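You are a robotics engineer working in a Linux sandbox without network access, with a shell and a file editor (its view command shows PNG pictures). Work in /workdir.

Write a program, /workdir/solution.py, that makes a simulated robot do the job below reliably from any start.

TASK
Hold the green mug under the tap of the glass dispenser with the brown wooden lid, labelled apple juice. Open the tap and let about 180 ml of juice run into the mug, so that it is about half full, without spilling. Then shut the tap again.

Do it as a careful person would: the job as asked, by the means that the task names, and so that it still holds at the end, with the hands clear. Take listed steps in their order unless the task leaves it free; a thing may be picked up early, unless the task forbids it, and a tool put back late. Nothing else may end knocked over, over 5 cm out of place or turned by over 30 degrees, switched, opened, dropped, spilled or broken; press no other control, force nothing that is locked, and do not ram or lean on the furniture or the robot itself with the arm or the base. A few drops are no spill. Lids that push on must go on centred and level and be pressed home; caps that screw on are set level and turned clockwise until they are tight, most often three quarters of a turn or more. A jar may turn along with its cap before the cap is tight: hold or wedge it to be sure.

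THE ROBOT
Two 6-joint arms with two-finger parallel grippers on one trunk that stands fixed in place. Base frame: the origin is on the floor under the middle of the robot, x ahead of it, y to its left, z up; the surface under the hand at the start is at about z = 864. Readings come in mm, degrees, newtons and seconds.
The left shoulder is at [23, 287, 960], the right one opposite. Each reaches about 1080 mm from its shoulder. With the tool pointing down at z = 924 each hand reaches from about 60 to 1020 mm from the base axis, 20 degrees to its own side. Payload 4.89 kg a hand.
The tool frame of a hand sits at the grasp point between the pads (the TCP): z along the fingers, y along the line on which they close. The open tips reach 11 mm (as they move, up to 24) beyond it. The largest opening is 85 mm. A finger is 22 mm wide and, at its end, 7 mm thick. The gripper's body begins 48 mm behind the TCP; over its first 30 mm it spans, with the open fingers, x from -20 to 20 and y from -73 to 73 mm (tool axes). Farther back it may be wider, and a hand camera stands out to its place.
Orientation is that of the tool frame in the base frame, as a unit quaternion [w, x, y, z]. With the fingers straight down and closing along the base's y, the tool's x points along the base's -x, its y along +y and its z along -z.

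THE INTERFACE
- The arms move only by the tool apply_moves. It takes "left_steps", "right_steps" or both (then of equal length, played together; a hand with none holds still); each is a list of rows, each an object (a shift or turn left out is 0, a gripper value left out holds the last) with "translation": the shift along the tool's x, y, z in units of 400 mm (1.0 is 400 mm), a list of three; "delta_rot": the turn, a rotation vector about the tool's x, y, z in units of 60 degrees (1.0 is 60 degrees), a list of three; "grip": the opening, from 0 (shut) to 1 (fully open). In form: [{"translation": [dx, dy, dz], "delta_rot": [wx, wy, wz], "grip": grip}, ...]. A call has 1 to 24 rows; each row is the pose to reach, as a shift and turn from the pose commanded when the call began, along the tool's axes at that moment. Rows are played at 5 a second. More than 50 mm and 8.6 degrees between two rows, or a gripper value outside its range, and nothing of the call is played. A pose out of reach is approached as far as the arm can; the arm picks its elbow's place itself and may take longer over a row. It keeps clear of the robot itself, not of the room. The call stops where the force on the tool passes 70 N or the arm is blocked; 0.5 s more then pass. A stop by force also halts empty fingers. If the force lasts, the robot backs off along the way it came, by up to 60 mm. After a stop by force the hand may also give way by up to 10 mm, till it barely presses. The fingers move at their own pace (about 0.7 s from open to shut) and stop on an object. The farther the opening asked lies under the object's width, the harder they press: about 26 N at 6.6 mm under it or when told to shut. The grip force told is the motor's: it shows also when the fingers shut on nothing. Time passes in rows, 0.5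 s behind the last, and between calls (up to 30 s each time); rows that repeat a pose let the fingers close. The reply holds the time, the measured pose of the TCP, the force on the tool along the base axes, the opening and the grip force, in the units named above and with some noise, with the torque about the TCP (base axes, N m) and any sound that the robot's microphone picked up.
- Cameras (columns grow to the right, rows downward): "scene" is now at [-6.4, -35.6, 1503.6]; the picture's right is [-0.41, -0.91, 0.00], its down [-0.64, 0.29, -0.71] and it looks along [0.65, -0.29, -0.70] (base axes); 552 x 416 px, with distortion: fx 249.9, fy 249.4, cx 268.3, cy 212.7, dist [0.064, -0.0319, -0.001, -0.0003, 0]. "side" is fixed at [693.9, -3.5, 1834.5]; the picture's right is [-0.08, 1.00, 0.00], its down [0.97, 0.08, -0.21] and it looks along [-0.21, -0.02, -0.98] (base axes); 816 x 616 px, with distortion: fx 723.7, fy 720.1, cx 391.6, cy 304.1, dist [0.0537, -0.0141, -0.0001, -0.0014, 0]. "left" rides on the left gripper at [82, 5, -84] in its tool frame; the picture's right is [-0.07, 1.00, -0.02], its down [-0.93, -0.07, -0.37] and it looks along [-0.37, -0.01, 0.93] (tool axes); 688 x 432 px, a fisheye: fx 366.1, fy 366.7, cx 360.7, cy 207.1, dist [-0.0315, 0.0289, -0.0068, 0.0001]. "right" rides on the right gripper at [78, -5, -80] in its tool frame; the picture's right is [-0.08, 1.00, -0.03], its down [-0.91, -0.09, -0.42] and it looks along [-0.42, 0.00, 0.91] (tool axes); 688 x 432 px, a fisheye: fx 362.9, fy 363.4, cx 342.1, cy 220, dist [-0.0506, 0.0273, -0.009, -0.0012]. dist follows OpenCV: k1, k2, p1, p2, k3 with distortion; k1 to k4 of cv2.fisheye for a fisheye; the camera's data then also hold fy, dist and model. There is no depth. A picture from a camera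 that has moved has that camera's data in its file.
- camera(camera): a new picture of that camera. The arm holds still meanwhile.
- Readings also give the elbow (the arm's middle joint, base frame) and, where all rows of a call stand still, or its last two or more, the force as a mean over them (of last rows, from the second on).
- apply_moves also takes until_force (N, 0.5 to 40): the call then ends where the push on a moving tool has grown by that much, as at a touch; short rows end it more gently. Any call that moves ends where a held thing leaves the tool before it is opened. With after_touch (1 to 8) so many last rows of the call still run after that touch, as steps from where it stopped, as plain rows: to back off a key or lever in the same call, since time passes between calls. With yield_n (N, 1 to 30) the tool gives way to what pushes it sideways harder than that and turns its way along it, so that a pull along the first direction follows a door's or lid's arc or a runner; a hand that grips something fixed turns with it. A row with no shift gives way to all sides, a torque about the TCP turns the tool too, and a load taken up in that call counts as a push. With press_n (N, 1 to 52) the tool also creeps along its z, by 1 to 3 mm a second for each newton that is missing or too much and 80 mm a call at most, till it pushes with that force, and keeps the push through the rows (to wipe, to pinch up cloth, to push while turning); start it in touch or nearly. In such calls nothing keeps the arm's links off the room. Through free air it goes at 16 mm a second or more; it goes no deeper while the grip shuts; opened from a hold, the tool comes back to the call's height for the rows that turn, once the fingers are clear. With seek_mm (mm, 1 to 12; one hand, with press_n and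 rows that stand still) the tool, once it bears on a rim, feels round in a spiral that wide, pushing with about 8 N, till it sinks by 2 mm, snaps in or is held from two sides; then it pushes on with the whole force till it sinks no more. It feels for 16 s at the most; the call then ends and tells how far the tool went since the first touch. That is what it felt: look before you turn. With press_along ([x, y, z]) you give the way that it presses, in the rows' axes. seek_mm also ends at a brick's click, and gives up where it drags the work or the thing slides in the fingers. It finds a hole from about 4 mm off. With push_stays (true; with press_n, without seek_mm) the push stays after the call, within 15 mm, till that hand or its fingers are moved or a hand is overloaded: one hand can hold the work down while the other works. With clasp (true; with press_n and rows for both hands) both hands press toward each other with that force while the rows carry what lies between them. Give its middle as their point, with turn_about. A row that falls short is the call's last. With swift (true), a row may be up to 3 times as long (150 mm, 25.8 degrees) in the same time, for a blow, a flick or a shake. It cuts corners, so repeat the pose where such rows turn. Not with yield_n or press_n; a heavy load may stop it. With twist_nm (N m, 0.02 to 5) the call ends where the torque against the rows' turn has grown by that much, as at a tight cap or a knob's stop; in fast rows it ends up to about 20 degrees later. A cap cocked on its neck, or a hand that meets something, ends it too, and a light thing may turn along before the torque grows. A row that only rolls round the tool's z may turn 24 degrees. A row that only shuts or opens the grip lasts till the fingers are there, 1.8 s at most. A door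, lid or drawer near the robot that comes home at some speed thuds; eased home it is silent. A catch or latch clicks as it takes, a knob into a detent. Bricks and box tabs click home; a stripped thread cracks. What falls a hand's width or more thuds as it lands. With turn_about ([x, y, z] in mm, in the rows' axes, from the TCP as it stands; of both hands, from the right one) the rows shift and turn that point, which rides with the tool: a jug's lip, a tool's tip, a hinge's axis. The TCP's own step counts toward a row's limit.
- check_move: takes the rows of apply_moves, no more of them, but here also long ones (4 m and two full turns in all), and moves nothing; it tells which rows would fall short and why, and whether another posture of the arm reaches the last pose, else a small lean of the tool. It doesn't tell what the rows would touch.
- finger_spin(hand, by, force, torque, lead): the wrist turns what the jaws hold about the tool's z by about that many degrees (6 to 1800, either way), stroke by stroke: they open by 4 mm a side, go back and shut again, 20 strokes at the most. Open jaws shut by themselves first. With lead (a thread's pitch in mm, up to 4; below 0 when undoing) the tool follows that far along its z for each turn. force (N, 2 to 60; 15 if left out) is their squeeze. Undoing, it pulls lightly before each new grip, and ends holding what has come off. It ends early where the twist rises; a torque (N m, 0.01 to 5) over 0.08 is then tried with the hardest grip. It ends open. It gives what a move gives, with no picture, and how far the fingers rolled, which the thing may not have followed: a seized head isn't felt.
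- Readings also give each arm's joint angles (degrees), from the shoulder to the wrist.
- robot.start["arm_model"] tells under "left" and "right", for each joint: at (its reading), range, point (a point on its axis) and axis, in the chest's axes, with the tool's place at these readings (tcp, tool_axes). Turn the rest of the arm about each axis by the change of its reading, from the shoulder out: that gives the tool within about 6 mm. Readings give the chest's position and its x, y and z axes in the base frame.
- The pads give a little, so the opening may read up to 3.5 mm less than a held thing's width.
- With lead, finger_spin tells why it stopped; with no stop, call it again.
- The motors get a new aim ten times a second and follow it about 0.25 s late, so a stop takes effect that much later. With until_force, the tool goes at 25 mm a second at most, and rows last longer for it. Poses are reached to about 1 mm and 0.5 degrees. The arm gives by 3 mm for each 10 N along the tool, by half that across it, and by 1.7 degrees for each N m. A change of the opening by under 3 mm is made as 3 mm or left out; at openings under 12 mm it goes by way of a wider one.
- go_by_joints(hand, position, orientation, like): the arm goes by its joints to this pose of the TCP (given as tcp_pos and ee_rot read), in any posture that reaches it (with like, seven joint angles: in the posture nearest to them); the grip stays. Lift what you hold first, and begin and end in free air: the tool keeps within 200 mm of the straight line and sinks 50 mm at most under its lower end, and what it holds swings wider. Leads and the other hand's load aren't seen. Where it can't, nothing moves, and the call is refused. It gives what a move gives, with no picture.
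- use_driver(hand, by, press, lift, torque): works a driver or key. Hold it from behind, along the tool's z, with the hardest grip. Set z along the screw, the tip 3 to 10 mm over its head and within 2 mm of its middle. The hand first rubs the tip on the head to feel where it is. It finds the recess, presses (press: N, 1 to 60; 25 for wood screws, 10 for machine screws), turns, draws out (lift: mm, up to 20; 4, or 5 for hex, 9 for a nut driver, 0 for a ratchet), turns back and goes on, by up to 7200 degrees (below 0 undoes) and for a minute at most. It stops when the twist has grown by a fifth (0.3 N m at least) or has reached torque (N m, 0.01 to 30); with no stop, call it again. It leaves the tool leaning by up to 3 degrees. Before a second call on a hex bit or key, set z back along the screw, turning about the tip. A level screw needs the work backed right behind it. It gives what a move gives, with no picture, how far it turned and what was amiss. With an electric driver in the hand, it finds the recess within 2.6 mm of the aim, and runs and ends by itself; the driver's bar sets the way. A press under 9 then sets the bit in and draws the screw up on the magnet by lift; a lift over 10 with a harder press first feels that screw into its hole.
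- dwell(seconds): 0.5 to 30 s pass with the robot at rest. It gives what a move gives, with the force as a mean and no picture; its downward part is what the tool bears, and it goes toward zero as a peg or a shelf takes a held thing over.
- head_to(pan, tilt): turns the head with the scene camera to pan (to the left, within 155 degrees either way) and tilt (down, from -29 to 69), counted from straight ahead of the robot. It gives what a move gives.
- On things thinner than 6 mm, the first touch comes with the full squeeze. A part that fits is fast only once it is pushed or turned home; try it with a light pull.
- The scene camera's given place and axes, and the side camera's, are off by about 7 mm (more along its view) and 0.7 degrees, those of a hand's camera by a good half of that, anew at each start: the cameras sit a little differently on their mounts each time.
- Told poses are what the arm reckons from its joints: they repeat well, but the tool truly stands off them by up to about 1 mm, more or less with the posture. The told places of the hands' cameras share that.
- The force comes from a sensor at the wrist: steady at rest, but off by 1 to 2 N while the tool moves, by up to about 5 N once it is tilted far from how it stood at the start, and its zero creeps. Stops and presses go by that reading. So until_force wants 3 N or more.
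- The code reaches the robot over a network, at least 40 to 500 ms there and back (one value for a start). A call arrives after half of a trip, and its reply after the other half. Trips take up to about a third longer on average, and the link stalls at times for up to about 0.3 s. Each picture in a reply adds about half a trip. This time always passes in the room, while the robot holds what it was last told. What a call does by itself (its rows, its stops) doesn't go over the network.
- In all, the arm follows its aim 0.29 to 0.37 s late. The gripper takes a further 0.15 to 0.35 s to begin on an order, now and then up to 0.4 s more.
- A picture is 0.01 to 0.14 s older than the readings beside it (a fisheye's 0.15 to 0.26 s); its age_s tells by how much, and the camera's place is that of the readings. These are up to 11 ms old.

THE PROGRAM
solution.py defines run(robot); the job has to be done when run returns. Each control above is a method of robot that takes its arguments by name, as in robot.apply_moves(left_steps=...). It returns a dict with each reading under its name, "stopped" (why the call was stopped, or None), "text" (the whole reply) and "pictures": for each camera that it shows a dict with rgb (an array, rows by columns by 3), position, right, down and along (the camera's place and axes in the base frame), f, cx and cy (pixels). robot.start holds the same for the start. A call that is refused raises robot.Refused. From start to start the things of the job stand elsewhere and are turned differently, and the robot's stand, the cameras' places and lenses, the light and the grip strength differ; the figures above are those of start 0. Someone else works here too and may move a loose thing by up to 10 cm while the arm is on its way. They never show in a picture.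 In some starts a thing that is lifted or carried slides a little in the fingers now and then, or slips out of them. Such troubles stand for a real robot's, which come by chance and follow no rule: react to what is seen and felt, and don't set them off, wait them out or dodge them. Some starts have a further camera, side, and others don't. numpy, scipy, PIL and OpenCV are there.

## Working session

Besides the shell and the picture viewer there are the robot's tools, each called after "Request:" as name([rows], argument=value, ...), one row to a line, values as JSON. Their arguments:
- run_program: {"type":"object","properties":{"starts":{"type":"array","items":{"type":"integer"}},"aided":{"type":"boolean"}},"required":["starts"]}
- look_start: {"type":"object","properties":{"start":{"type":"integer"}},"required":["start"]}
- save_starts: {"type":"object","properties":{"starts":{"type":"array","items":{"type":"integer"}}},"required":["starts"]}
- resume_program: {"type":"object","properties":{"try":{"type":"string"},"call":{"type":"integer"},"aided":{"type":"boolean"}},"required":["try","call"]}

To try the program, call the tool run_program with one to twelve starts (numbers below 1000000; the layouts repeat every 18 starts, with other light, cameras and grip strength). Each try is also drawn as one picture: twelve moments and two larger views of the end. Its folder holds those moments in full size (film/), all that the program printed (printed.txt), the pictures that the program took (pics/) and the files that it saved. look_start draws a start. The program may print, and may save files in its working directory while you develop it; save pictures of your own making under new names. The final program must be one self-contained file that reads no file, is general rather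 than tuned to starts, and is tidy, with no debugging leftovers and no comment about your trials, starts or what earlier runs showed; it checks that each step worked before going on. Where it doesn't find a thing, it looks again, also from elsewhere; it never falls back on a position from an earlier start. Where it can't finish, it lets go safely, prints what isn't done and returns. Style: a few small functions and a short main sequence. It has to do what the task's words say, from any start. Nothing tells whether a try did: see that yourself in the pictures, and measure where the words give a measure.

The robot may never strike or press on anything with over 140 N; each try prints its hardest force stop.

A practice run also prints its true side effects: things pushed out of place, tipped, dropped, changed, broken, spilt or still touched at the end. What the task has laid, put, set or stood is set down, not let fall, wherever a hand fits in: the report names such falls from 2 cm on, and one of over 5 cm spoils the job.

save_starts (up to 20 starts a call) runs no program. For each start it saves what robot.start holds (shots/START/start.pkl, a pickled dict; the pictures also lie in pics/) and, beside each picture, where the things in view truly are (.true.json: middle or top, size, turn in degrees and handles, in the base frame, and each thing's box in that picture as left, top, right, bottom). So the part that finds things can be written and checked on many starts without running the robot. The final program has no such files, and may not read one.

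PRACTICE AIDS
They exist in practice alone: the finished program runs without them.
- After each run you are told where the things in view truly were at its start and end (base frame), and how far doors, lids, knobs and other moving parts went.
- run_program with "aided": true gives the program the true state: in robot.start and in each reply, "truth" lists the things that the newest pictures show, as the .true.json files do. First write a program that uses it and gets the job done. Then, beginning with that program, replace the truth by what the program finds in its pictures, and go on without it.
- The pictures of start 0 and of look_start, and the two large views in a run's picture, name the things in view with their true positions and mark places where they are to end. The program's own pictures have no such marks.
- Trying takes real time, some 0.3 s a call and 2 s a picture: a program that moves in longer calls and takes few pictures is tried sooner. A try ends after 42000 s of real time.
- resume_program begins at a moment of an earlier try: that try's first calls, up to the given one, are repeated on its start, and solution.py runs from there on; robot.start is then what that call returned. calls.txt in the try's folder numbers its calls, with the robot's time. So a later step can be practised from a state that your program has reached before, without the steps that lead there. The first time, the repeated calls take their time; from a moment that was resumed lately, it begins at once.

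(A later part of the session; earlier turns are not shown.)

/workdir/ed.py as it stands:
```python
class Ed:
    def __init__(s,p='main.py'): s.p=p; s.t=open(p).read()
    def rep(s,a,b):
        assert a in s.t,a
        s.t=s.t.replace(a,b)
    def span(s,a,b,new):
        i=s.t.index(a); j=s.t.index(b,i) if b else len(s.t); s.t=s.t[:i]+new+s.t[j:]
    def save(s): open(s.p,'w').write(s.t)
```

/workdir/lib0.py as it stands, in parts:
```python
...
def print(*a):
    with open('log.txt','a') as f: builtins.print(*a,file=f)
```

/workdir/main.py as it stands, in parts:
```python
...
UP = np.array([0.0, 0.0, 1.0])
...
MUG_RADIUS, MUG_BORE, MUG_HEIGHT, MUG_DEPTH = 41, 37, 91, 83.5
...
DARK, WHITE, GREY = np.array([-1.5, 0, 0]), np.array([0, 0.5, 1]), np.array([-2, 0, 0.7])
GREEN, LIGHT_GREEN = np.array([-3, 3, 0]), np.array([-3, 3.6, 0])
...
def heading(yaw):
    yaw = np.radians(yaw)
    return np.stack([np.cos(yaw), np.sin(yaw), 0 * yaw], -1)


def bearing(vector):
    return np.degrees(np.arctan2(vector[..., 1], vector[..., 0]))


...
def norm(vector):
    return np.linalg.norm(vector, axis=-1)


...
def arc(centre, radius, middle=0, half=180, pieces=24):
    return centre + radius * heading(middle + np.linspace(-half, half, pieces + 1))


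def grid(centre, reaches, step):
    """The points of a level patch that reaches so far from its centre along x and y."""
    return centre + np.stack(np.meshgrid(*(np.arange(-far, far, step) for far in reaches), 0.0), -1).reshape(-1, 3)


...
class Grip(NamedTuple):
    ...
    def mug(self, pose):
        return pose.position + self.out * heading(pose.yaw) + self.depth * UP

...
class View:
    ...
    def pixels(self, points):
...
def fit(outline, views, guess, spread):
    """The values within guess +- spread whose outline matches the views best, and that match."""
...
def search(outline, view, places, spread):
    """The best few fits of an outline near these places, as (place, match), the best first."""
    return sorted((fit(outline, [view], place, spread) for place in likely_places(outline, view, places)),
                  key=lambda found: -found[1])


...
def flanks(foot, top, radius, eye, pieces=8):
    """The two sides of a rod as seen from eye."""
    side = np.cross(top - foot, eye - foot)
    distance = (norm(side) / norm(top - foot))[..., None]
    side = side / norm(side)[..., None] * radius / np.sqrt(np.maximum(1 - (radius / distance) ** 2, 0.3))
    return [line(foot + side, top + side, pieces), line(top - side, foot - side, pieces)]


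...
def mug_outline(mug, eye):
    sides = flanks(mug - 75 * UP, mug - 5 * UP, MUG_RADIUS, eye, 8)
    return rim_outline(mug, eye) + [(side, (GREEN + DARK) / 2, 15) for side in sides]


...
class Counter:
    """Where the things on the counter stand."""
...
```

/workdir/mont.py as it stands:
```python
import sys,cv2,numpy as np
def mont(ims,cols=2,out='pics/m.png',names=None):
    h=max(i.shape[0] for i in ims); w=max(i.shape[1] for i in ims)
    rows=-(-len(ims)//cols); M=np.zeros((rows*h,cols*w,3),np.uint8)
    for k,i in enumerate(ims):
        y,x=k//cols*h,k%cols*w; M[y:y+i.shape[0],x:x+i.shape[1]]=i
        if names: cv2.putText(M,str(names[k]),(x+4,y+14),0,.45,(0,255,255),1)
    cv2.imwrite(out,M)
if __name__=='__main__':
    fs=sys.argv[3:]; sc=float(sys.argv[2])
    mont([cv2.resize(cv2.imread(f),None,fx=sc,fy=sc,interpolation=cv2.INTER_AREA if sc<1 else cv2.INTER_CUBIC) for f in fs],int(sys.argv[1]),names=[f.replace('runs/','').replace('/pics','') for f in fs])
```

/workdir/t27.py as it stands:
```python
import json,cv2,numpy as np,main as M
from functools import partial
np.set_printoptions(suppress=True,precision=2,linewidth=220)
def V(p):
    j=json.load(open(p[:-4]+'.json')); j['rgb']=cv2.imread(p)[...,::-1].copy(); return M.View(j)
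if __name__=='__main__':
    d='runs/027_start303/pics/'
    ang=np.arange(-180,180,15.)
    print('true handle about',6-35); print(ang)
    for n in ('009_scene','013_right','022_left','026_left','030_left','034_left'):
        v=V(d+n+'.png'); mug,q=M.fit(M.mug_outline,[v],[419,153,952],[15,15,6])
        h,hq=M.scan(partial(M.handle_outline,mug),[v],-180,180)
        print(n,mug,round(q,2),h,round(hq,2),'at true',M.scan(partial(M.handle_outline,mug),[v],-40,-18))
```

View /workdir/pics/m.png

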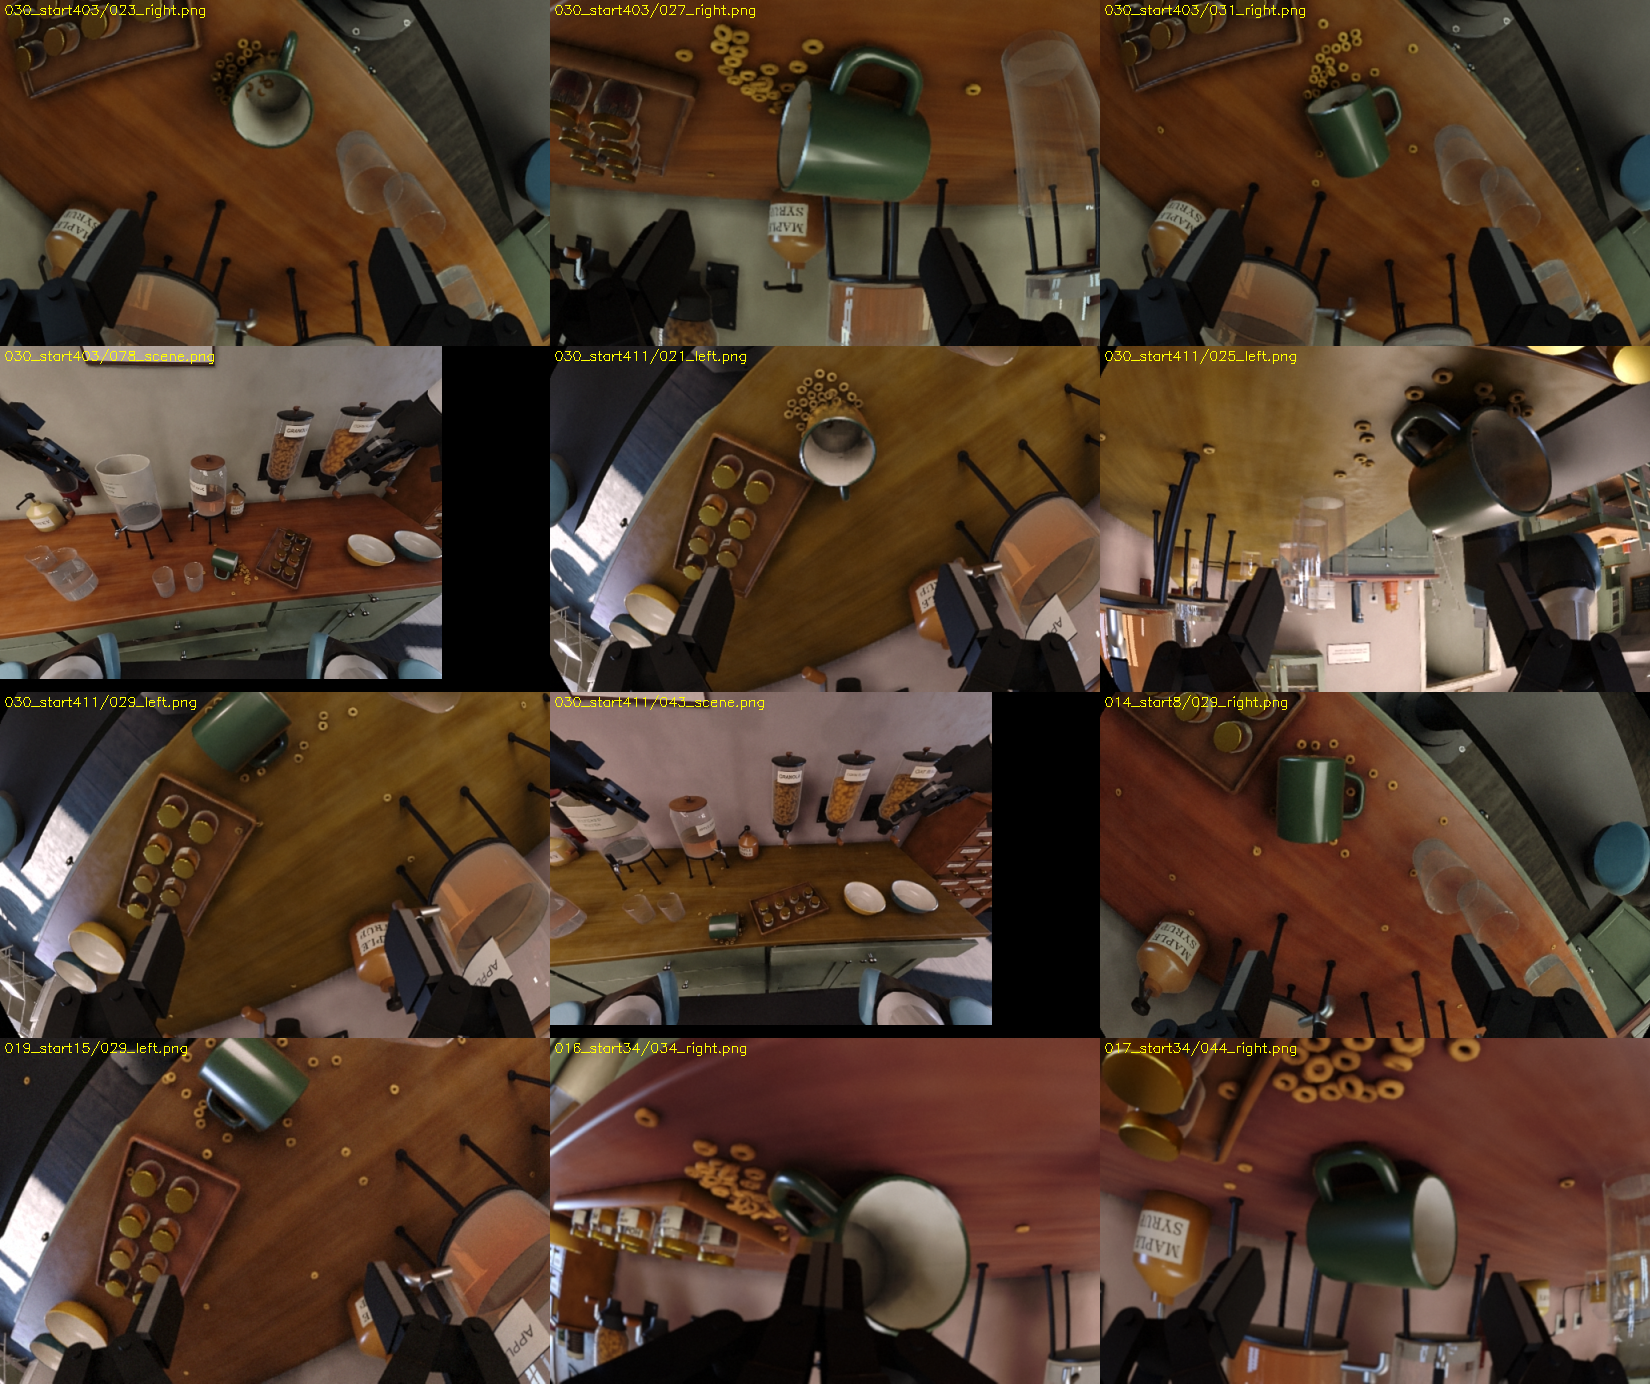

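```bash
cd /workdir && python3 - <<'E'
from ed import Ed
e=Ed()
e.rep('''def handle_outline(mug, yaw, eye):''','''def fallen_outline(fallen, eye):
    """A mug on its side, told by [x, y, z, yaw]: its middle and the way its mouth faces."""
    middle, mouth, left = fallen[..., :3], heading(fallen[..., 3]), heading(fallen[..., 3] + 90)
    axes = np.hstack([np.cross(left, mouth), left, mouth])
    rim, eye = MUG_HEIGHT / 2 * UP, (eye - middle) @ axes.swapaxes(1, 2)
    ends = [arc(rim, MUG_RADIUS, bearing(eye), -70, 12), arc(2 * UP - rim, MUG_RADIUS - 2, bearing(eye), 60, 12)]
    edges = mug_outline(rim, eye) + [(end, (GREEN + DARK) / 2, 15) for end in ends]
    return [(middle + curve @ axes, tone, width) for curve, tone, width in edges]


def handle_outline(mug, yaw, eye):''')
e.save()
E
cat > t30.py <<'E'
from t27 import *
import time,sys
from mont import mont
L={'030_start403':['023_right','027_right','031_right','045_right','052_right','060_right','078_scene'],'030_start411':['021_left','025_left','029_left','036_left','043_scene'],'014_start8':['025_right','029_right'],'019_start15':['025_left','029_left','033_scene'],'017_start34':['035_right','044_right','061_right']}
import glob
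ims=[];names=[]
for d,ns in L.items():
    sc=sorted(glob.glob(f'runs/{d}/pics/0[01]*_scene.png'))[1]
    C=M.Counter(V(sc)); z=C.dispenser[2]-M.PIVOT_HEIGHT
    for n in ns:
        v=V(f'runs/{d}/pics/{n}.png'); t=time.time()
        up,uq=M.search(M.mug_outline,v,M.grid([*C.mug[:2],z+91],(280,280),4),[12,12,3])[0]; t1=time.time()
        places=np.array([[*p,y] for p in M.grid([*C.mug[:2],z+41],(200,200),12) for y in range(0,360,15)])
        f,q=M.search(M.fallen_outline,v,places,[15,15,6,15])[0]; t2=time.time()
        f2,q2=M.fit(M.fallen_outline,[v],f+[0,0,0,180],[15,15,6,15])
        print(d,n,'up',up,round(uq,2),'fallen',f,round(q,2),'flip',round(q2,2),round(t1-t,1),round(t2-t1,1))
        im=v.picture['rgb'][...,::-1].copy()
        for c,_,_ in M.fallen_outline(f[None,None],v.eye): cv2.polylines(im,[(v.pixels(c)[0]*8).astype(np.int32)],False,(255,0,255),1,cv2.LINE_AA,3)
        c=v.pixels(f[:3]); r=max(40,int(90*v.picture['f']/M.norm(f[:3]-v.eye)))
        ims.append(cv2.resize(cv2.getRectSubPix(im,(2*r,2*r),tuple(map(float,c))),(300,300))); names.append(d[9:]+' '+n)
mont(ims,5,names=names)
E
python3 t30.py
```

```text
030_start403 023_right up [398.44 -77.05 955.78] 0.66 fallen [403.06 -83.47 896.97 161.74] 0.34 flip 0.36 0.5 1.2
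030_start403 027_right up [373.35 -53.85 949.99] 0.4 fallen [450.98 -51.91 898.16 247.25] 0.57 flip 0.28 0.5 1.2
030_start403 031_right up [446.24 -50.14 949.97] 0.44 fallen [452.81 -56.73 908.   247.23] 0.64 flip 0.27 0.5 1.2
030_start403 045_right up [449.52 -48.6  949.96] 0.39 fallen [452.35 -54.25 908.61 247.86] 0.62 flip 0.27 0.5 1.1
030_start403 052_right up [692.64 170.09 951.47] 0.22 fallen [196.19 137.8  906.34  65.21] 0.34 flip 0.18 0.5 1.4
030_start403 060_right up [462.69 -86.88 952.4 ] 0.24 fallen [248.06  66.4  899.24  76.37] 0.28 flip 0.18 0.5 1.6
030_start403 078_scene up [427.08 -34.22 955.4 ] 0.54 fallen [467.26 -45.95 897.25 244.6 ] 0.69 flip 0.47 0.4 0.9
030_start411 021_left up [410.83 153.03 963.38] 0.61 fallen [243.74 -64.72 908.77   8.54] 0.39 flip 0.37 0.4 1.2
030_start411 025_left up [359.34 269.5  964.05] 0.24 fallen [552.41 325.48 919.27  -8.65] 0.27 flip 0.18 0.6 1.7
030_start411 029_left up [325.52 163.53 967.61] 0.28 fallen [244.76 -64.69 911.56   6.7 ] 0.4 flip 0.37 0.5 1.1
030_start411 036_left up [325.38 163.78 967.64] 0.28 fallen [243.65 -58.03 908.91   7.57] 0.39 flip 0.37 0.5 1.3
030_start411 043_scene up [304.82 161.68 963.5 ] 0.37 fallen [335.04 166.63 909.12 274.43] 0.51 flip 0.33 0.4 0.9
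014_start8 025_right up [ 400.97 -152.45  947.15] 0.27 fallen [ 402.16 -130.62  902.04  220.23] 0.37 flip 0.29 0.5 1.4
014_start8 029_right up [ 398.88 -130.03  947.17] 0.43 fallen [ 400.42 -134.56  901.78  215.49] 0.6 flip 0.32 0.4 1.1
019_start15 025_left up [368.36 173.63 938.78] 0.34 fallen [358.82 185.82 885.47  41.84] 0.37 flip 0.27 0.4 1.6
019_start15 029_left up [364.44 194.35 938.44] 0.25 fallen [375.39 184.17 885.53 281.22] 0.41 flip 0.36 0.5 1.2
019_start15 033_scene up [369.45 176.36 938.4 ] 0.38 fallen [378.32 178.08 885.82 186.04] 0.37 flip 0.23 0.4 1.0
017_start34 035_right up [1063.08  189.34  964.18] 0.21 fallen [1147.75   74.79  907.01   96.25] 0.3 flip 0.29 0.4 1.3
017_start34 044_right up [972.6  -79.31 962.53] 0.22 fallen [975.48  47.43 907.03 195.1 ] 0.34 flip 0.22 0.5 1.4
017_start34 061_right up [1057.03   54.83  960.01] 0.21 fallen [1084.19   90.35  917.9   146.68] 0.26 flip 0.17 0.6 1.6
```

View /workdir/pics/m.png

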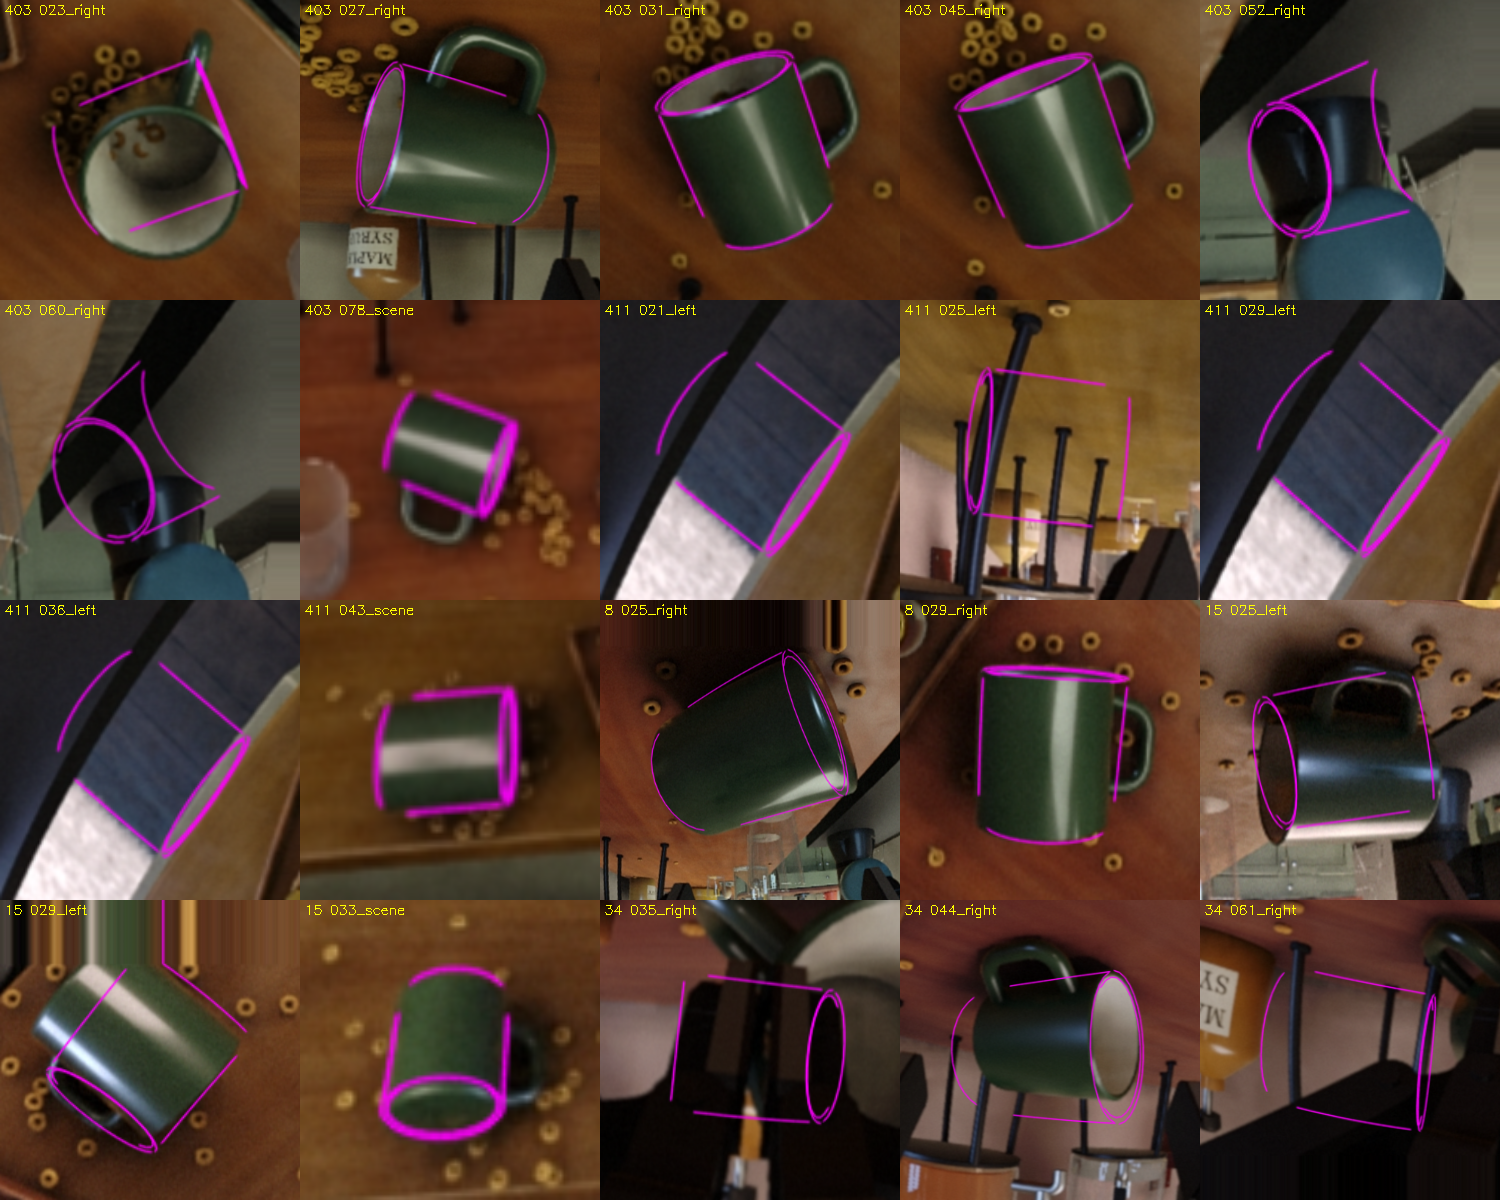

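```bash
cd /workdir && python3 - <<'E'
from ed import Ed
e=Ed()
e.span('def fallen_outline','def handle_outline','''def fallen_outline(fallen, eye):
    """A mug on its side, told by [x, y, z, yaw]: its middle and the way its mouth faces."""
    middle, mouth = fallen[..., :3], heading(fallen[..., 3])
    bottom, rim = middle - MUG_HEIGHT / 2 * mouth, middle + MUG_HEIGHT / 2 * mouth
    right = np.cross(mouth, eye - middle)
    right /= norm(right)[..., None]

    def bow(end, outward, radius, half):
        facing = np.sign(((eye - end) * outward * mouth).sum(-1, keepdims=True)) if half < 180 else 1
        return end + arc(0, radius, 90, half, 14) @ np.hstack([outward * right, facing * np.cross(mouth, right), mouth])

    edges = [*flanks(bottom + 8 * mouth, rim, MUG_RADIUS, eye, 12), bow(rim, 1, MUG_RADIUS, 75), bow(bottom, -1, MUG_RADIUS - 2, 70)]
    return [(edge, (GREEN + DARK) / 2, 15) for edge in edges] + [(bow(rim, 1, MUG_BORE + 1, 180), WHITE, 8)]


''')
e.save()
E
sed -i "s/'052_right','060_right',//; s/\['035_right','044_right','061_right'\]/['044_right']/; s/'033_scene'\]/'033_scene','038_scene','041_scene']/; s/'043_scene'\]/'043_scene','046_scene','049_scene']/" t30.py; python3 t30.py
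```

```text
030_start403 023_right up [398.44 -77.05 955.78] 0.66 fallen [396.03 -94.04 908.82 334.83] 0.39 flip 0.34 0.4 0.8
030_start403 027_right up [373.35 -53.85 949.99] 0.4 fallen [445.77 -50.65 899.26 247.73] 0.51 flip 0.38 0.5 1.0
030_start403 031_right up [446.24 -50.14 949.97] 0.44 fallen [453.68 -58.4  908.37 249.25] 0.57 flip 0.44 0.5 0.9
030_start403 045_right up [449.52 -48.6  949.96] 0.39 fallen [453.29 -54.46 905.22 245.26] 0.53 flip 0.42 0.5 1.0
030_start403 078_scene up [427.08 -34.22 955.4 ] 0.54 fallen [468.39 -45.14 897.13 246.07] 0.67 flip 0.53 0.3 0.6
030_start411 021_left up [410.83 153.03 963.38] 0.61 fallen [243.04 -62.65 910.38   8.49] 0.34 flip 0.35 0.4 0.8
030_start411 025_left up [359.34 269.5  964.05] 0.24 fallen [586.45 353.25 912.77  57.94] 0.25 flip 0.19 0.5 1.2
030_start411 029_left up [325.52 163.53 967.61] 0.28 fallen [246.74 -64.91 911.38 185.29] 0.34 flip 0.35 0.5 1.0
030_start411 036_left up [325.38 163.78 967.64] 0.28 fallen [243.11 -59.44 908.96   9.06] 0.34 flip 0.35 0.4 1.0
030_start411 043_scene up [304.82 161.68 963.5 ] 0.37 fallen [334.76 166.31 908.93 272.54] 0.51 flip 0.4 0.4 0.8
030_start411 046_scene up [303.26 162.55 966.79] 0.4 fallen [335.76 168.49 908.86 271.65] 0.51 flip 0.41 0.4 0.7
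030_start411 049_scene up [699.57 118.07 963.27] 0.29 fallen [622.66 353.64 917.87  31.48] 0.37 flip 0.32 0.4 0.8
014_start8 025_right up [ 400.97 -152.45  947.15] 0.27 fallen [ 400.31 -128.45  900.92   42.25] 0.5 flip 0.43 0.5 1.0
014_start8 029_right up [ 398.88 -130.03  947.17] 0.43 fallen [ 401.3  -134.64  897.49  215.97] 0.59 flip 0.53 0.4 1.0
019_start15 025_left up [368.36 173.63 938.78] 0.34 fallen [365.68 174.24 889.79  46.5 ] 0.39 flip 0.34 0.4 1.0
019_start15 029_left up [364.44 194.35 938.44] 0.25 fallen [376.1  182.19 885.41 278.89] 0.39 flip 0.37 0.5 0.9
019_start15 033_scene up [369.45 176.36 938.4 ] 0.38 fallen [367.7  158.66 896.87 271.19] 0.51 flip 0.45 0.3 0.8
019_start15 038_scene up [364.48 164.29 938.59] 0.27 fallen [363.61 157.89 896.25 215.89] 0.34 flip 0.33 0.4 0.9
019_start15 041_scene up [363.74 177.38 939.21] 0.41 fallen [374.6  177.04 886.35 190.99] 0.51 flip 0.46 0.3 0.7
017_start34 044_right up [972.6  -79.31 962.53] 0.22 fallen [1141.91  119.49  918.34  141.35] 0.31 flip 0.24 0.4 1.0
```

View /workdir/pics/m.png

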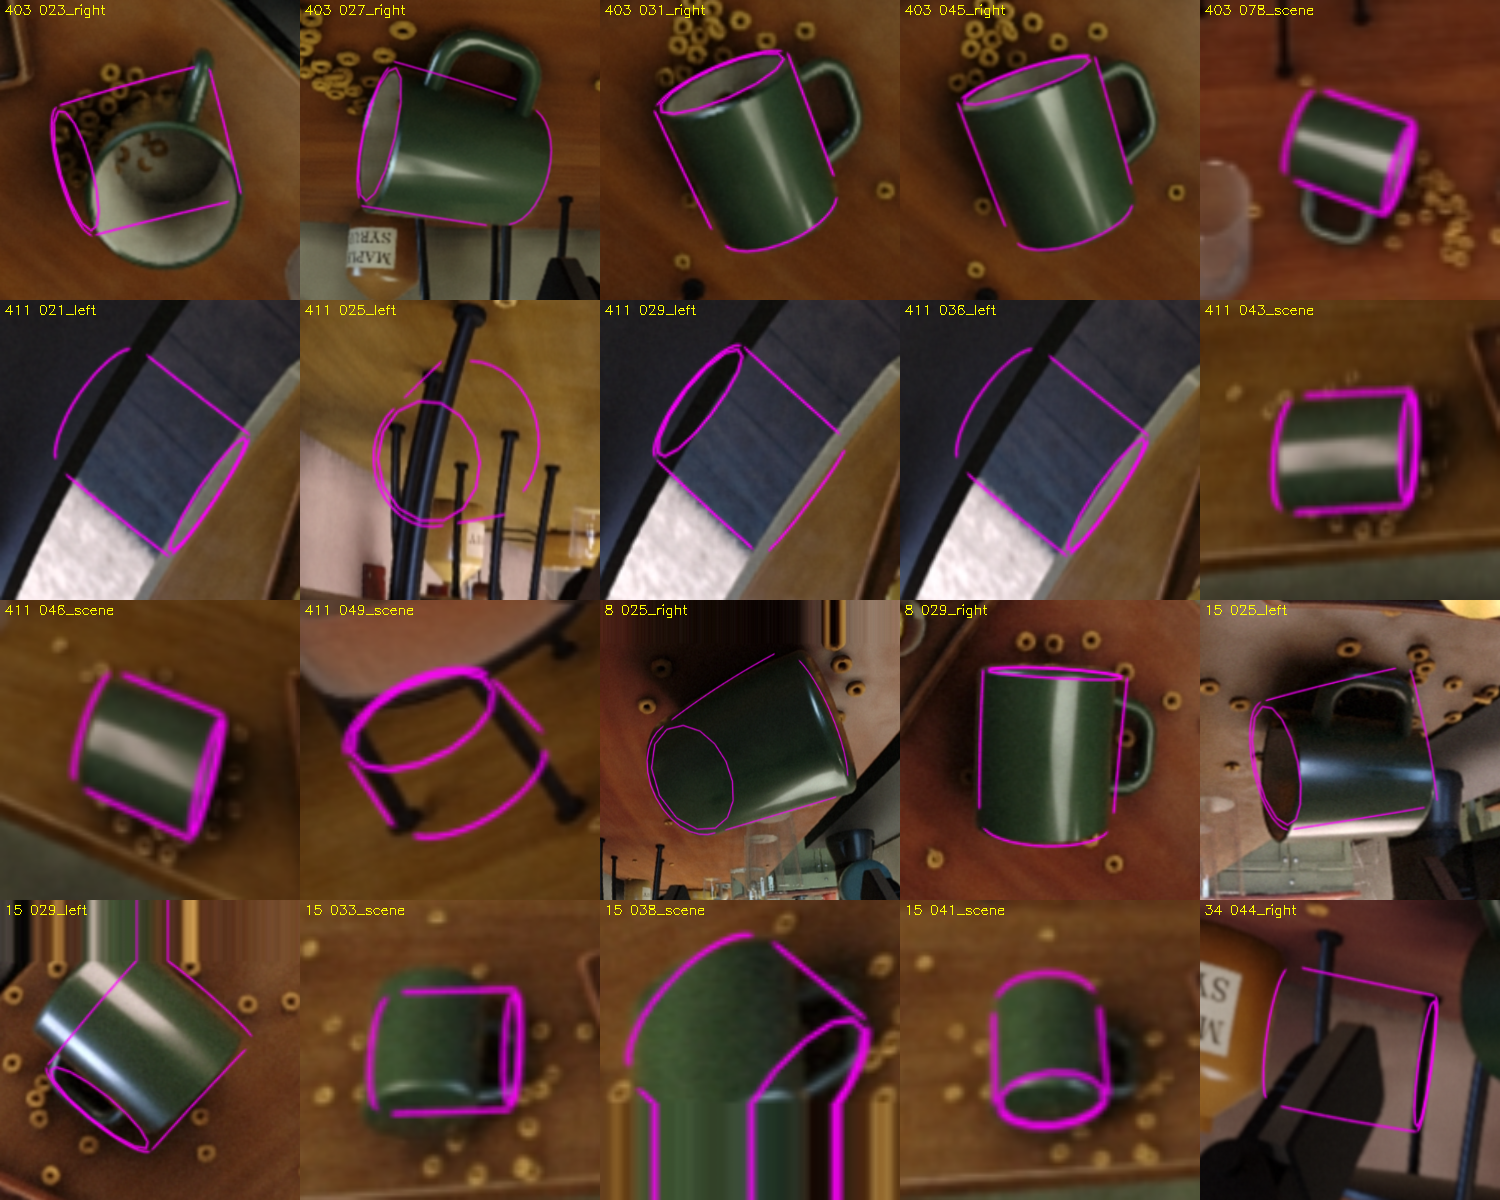

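```bash
cd /workdir && grep -n "def fallen_outline" -A16 main.py && cat > t31.py <<'E'
from t27 import *
from mont import mont
L={('030_start403',(452,-55,903)):['027_right','031_right','078_scene'],('030_start411',(335,166,912)):['025_left','029_left','043_scene'],('014_start8',(400,-132,900)):['025_right','029_right'],('019_start15',(368,176,890)):['025_left','029_left','033_scene'],('017_start34',(985,45,912)):['044_right']}
A=[];B=[];names=[]
for (d,p),ns in L.items():
    for n in ns:
        v=V(f'runs/{d}/pics/{n}.png'); p=np.array(p,float)
        c=tuple(map(float,v.pixels(p))); r=max(40,int(90*v.picture['f']/M.norm(p-v.eye)))
        cut=lambda im:cv2.resize(cv2.getRectSubPix(im,(2*r,2*r),c),(250,250))
        A.append(cut(v.picture['rgb'][...,::-1].copy())); names.append(d[9:]+' '+n)
        B.append(cut(cv2.cvtColor(np.clip(150+60*(v.tones@M.GREEN),0,255).astype(np.uint8),cv2.COLOR_GRAY2BGR)))
mont(A[:6]+B[:6]+A[6:]+B[6:],6,names=names[:6]*2+names[6:]*2)
E
python3 t31.py
```

```text
258:def fallen_outline(fallen, eye):
259-    """A mug on its side, told by [x, y, z, yaw]: its middle and the way its mouth faces."""
260-    middle, mouth = fallen[..., :3], heading(fallen[..., 3])
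261-    bottom, rim = middle - MUG_HEIGHT / 2 * mouth, middle + MUG_HEIGHT / 2 * mouth
262-    right = np.cross(mouth, eye - middle)
263-    right /= norm(right)[..., None]
264-
265-    def bow(end, outward, radius, half):
266-        facing = np.sign(((eye - end) * outward * mouth).sum(-1, keepdims=True)) if half < 180 else 1
267-        return end + arc(0, radius, 90, half, 14) @ np.hstack([outward * right, facing * np.cross(mouth, right), mouth])
268-
269-    edges = [*flanks(bottom + 8 * mouth, rim, MUG_RADIUS, eye, 12), bow(rim, 1, MUG_RADIUS, 75), bow(bottom, -1, MUG_RADIUS - 2, 70)]
270-    return [(edge, (GREEN + DARK) / 2, 15) for edge in edges] + [(bow(rim, 1, MUG_BORE + 1, 180), WHITE, 8)]
271-
272-
273-def handle_outline(mug, yaw, eye):
274-    bow = [mug + out * heading(yaw[..., 0]) - down * UP for out, down in HANDLE]
```

View /workdir/pics/m.png

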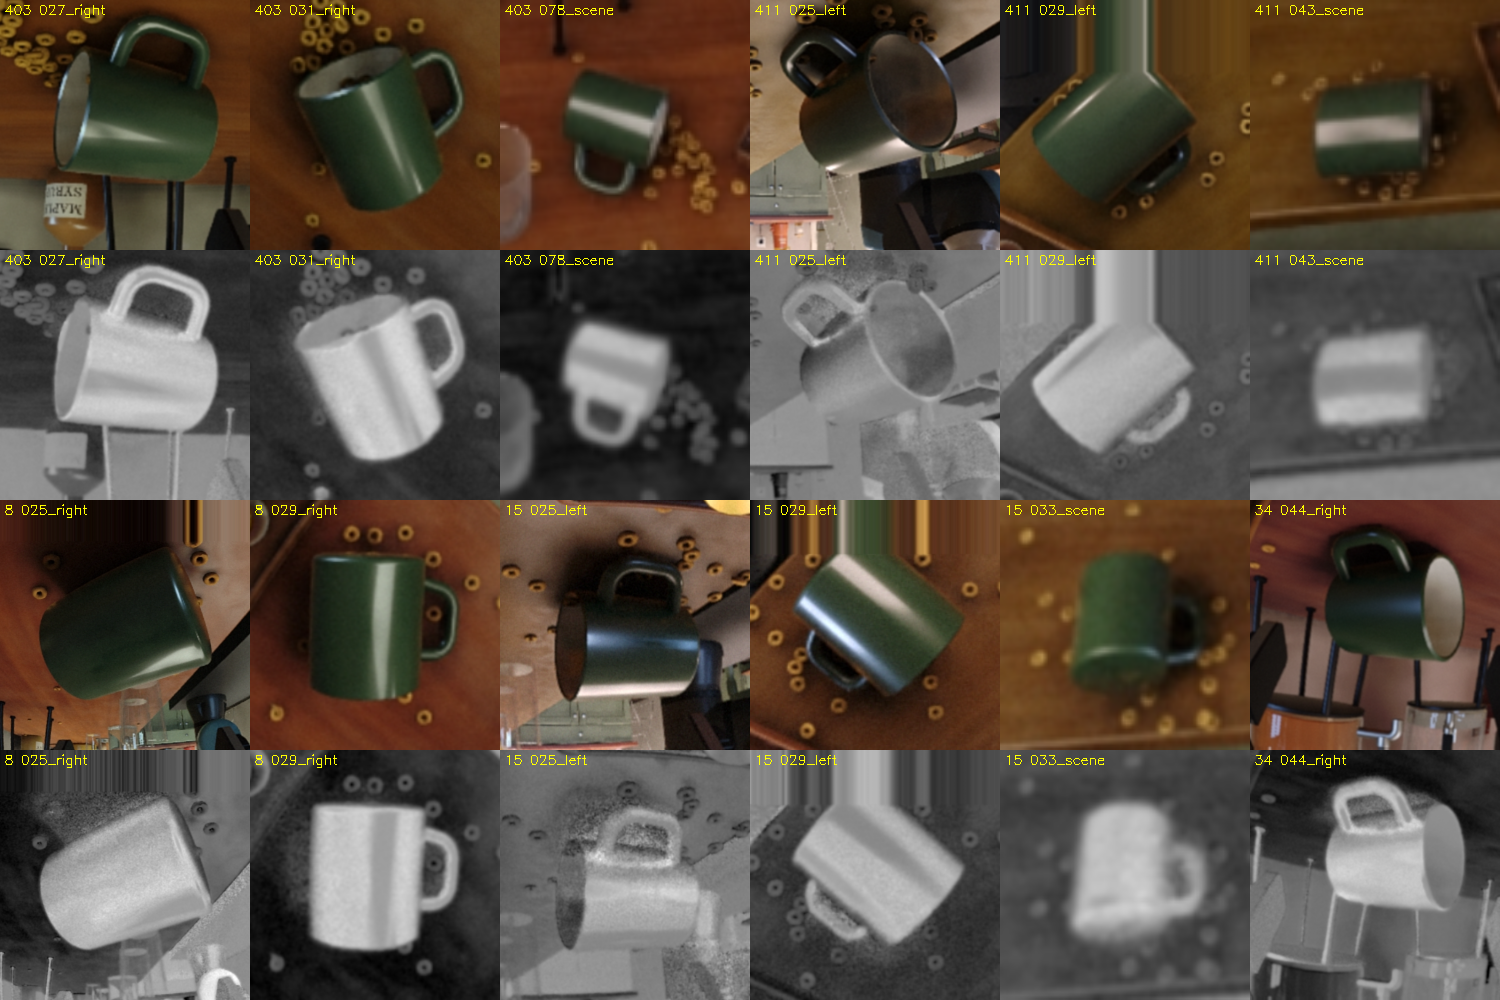

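```bash
cd /workdir && python3 - <<'E'
from ed import Ed
e=Ed()
e.span('def fallen_outline','def handle_outline','''def fallen_outline(fallen, eye):
    """A mug on its side, told by [x, y, z, yaw]: its middle and the way its mouth faces."""
    middle, mouth, left = fallen[..., :3], heading(fallen[..., 3]), heading(fallen[..., 3] + 90)
    axes = np.hstack([np.cross(left, mouth), left, mouth])
    rim, eye = MUG_HEIGHT / 2 * UP, (eye - middle) @ axes.swapaxes(1, 2)
    near, far = bearing(eye), bearing(-eye)
    bottom = np.where(eye[..., 2:] > -rim[2], arc(-rim, MUG_BORE, near, 70, 14), arc(-rim, MUG_BORE, far, -70, 14))
    ends = [bottom, arc(rim, MUG_RADIUS - 1, near, -70, 14), arc(rim, MUG_RADIUS, far, 70, 7)]
    return [(middle + curve @ axes, GREEN, 5) for curve in ends + flanks(5 * UP - rim, rim, MUG_RADIUS, eye, 14)]


''')
e.save()
E
sed -i 's/\[15,15,6,15\]/[15,15,3,15]/g' t30.py; python3 t30.py
```

```text
030_start403 023_right up [398.44 -77.05 955.78] 0.66 fallen [402.38 -68.77 899.94 174.56] 0.38 flip 0.3 0.5 1.1
030_start403 027_right up [373.35 -53.85 949.99] 0.4 fallen [437.43 -50.27 902.14 270.88] 0.52 flip 0.52 0.5 1.2
030_start403 031_right up [446.24 -50.14 949.97] 0.44 fallen [452.89 -55.41 904.87 247.66] 0.66 flip 0.63 0.5 1.0
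030_start403 045_right up [449.52 -48.6  949.96] 0.39 fallen [452.42 -53.42 905.32 248.89] 0.63 flip 0.62 0.6 1.1
030_start403 078_scene up [427.08 -34.22 955.4 ] 0.54 fallen [464.24 -49.34 899.94 252.63] 0.82 flip 0.77 0.4 0.8
030_start411 021_left up [410.83 153.03 963.38] 0.61 fallen [427.58 134.02 917.32 290.13] 0.33 flip 0.27 0.4 1.2
030_start411 025_left up [359.34 269.5  964.05] 0.24 fallen [289.82 360.95 917.72  89.36] 0.26 flip 0.26 0.6 1.3
030_start411 029_left up [325.52 163.53 967.61] 0.28 fallen [338.37 156.4  912.41  72.7 ] 0.31 flip 0.32 0.5 1.0
030_start411 036_left up [325.38 163.78 967.64] 0.28 fallen [338.37 155.18 911.73  71.81] 0.31 flip 0.32 0.5 1.2
030_start411 043_scene up [304.82 161.68 963.5 ] 0.37 fallen [333.06 163.42 911.84 276.45] 0.66 flip 0.58 0.4 0.9
030_start411 046_scene up [303.26 162.55 966.79] 0.4 fallen [332.6  163.67 911.89 276.72] 0.7 flip 0.65 0.5 0.8
030_start411 049_scene up [699.57 118.07 963.27] 0.29 fallen [329.39 162.44 911.79 275.65] 0.44 flip 0.38 0.4 1.3
014_start8 025_right up [ 400.97 -152.45  947.15] 0.27 fallen [ 399.58 -128.17  901.9    38.69] 0.6 flip 0.51 0.5 1.5
014_start8 029_right up [ 398.88 -130.03  947.17] 0.43 fallen [ 400.09 -138.92  900.85  217.68] 0.76 flip 0.72 0.5 1.0
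019_start15 025_left up [368.36 173.63 938.78] 0.34 fallen [336.83 222.46 889.14  14.01] 0.29 flip 0.28 0.4 1.0
019_start15 029_left up [364.44 194.35 938.44] 0.25 fallen [374.17 177.79 888.44 100.28] 0.48 flip 0.4 0.5 0.9
019_start15 033_scene up [369.45 176.36 938.4 ] 0.38 fallen [373.27 178.24 888.41  13.64] 0.57 flip 0.5 0.4 0.9
019_start15 038_scene up [364.48 164.29 938.59] 0.27 fallen [373.84 161.19 889.15 224.8 ] 0.37 flip 0.37 0.4 1.0
019_start15 041_scene up [363.74 177.38 939.21] 0.41 fallen [369.88 179.77 888.48   9.16] 0.57 flip 0.5 0.4 0.8
017_start34 044_right up [972.6  -79.31 962.53] 0.22 fallen [950.89   6.61 914.58 330.69] 0.29 flip 0.26 0.6 1.3
```

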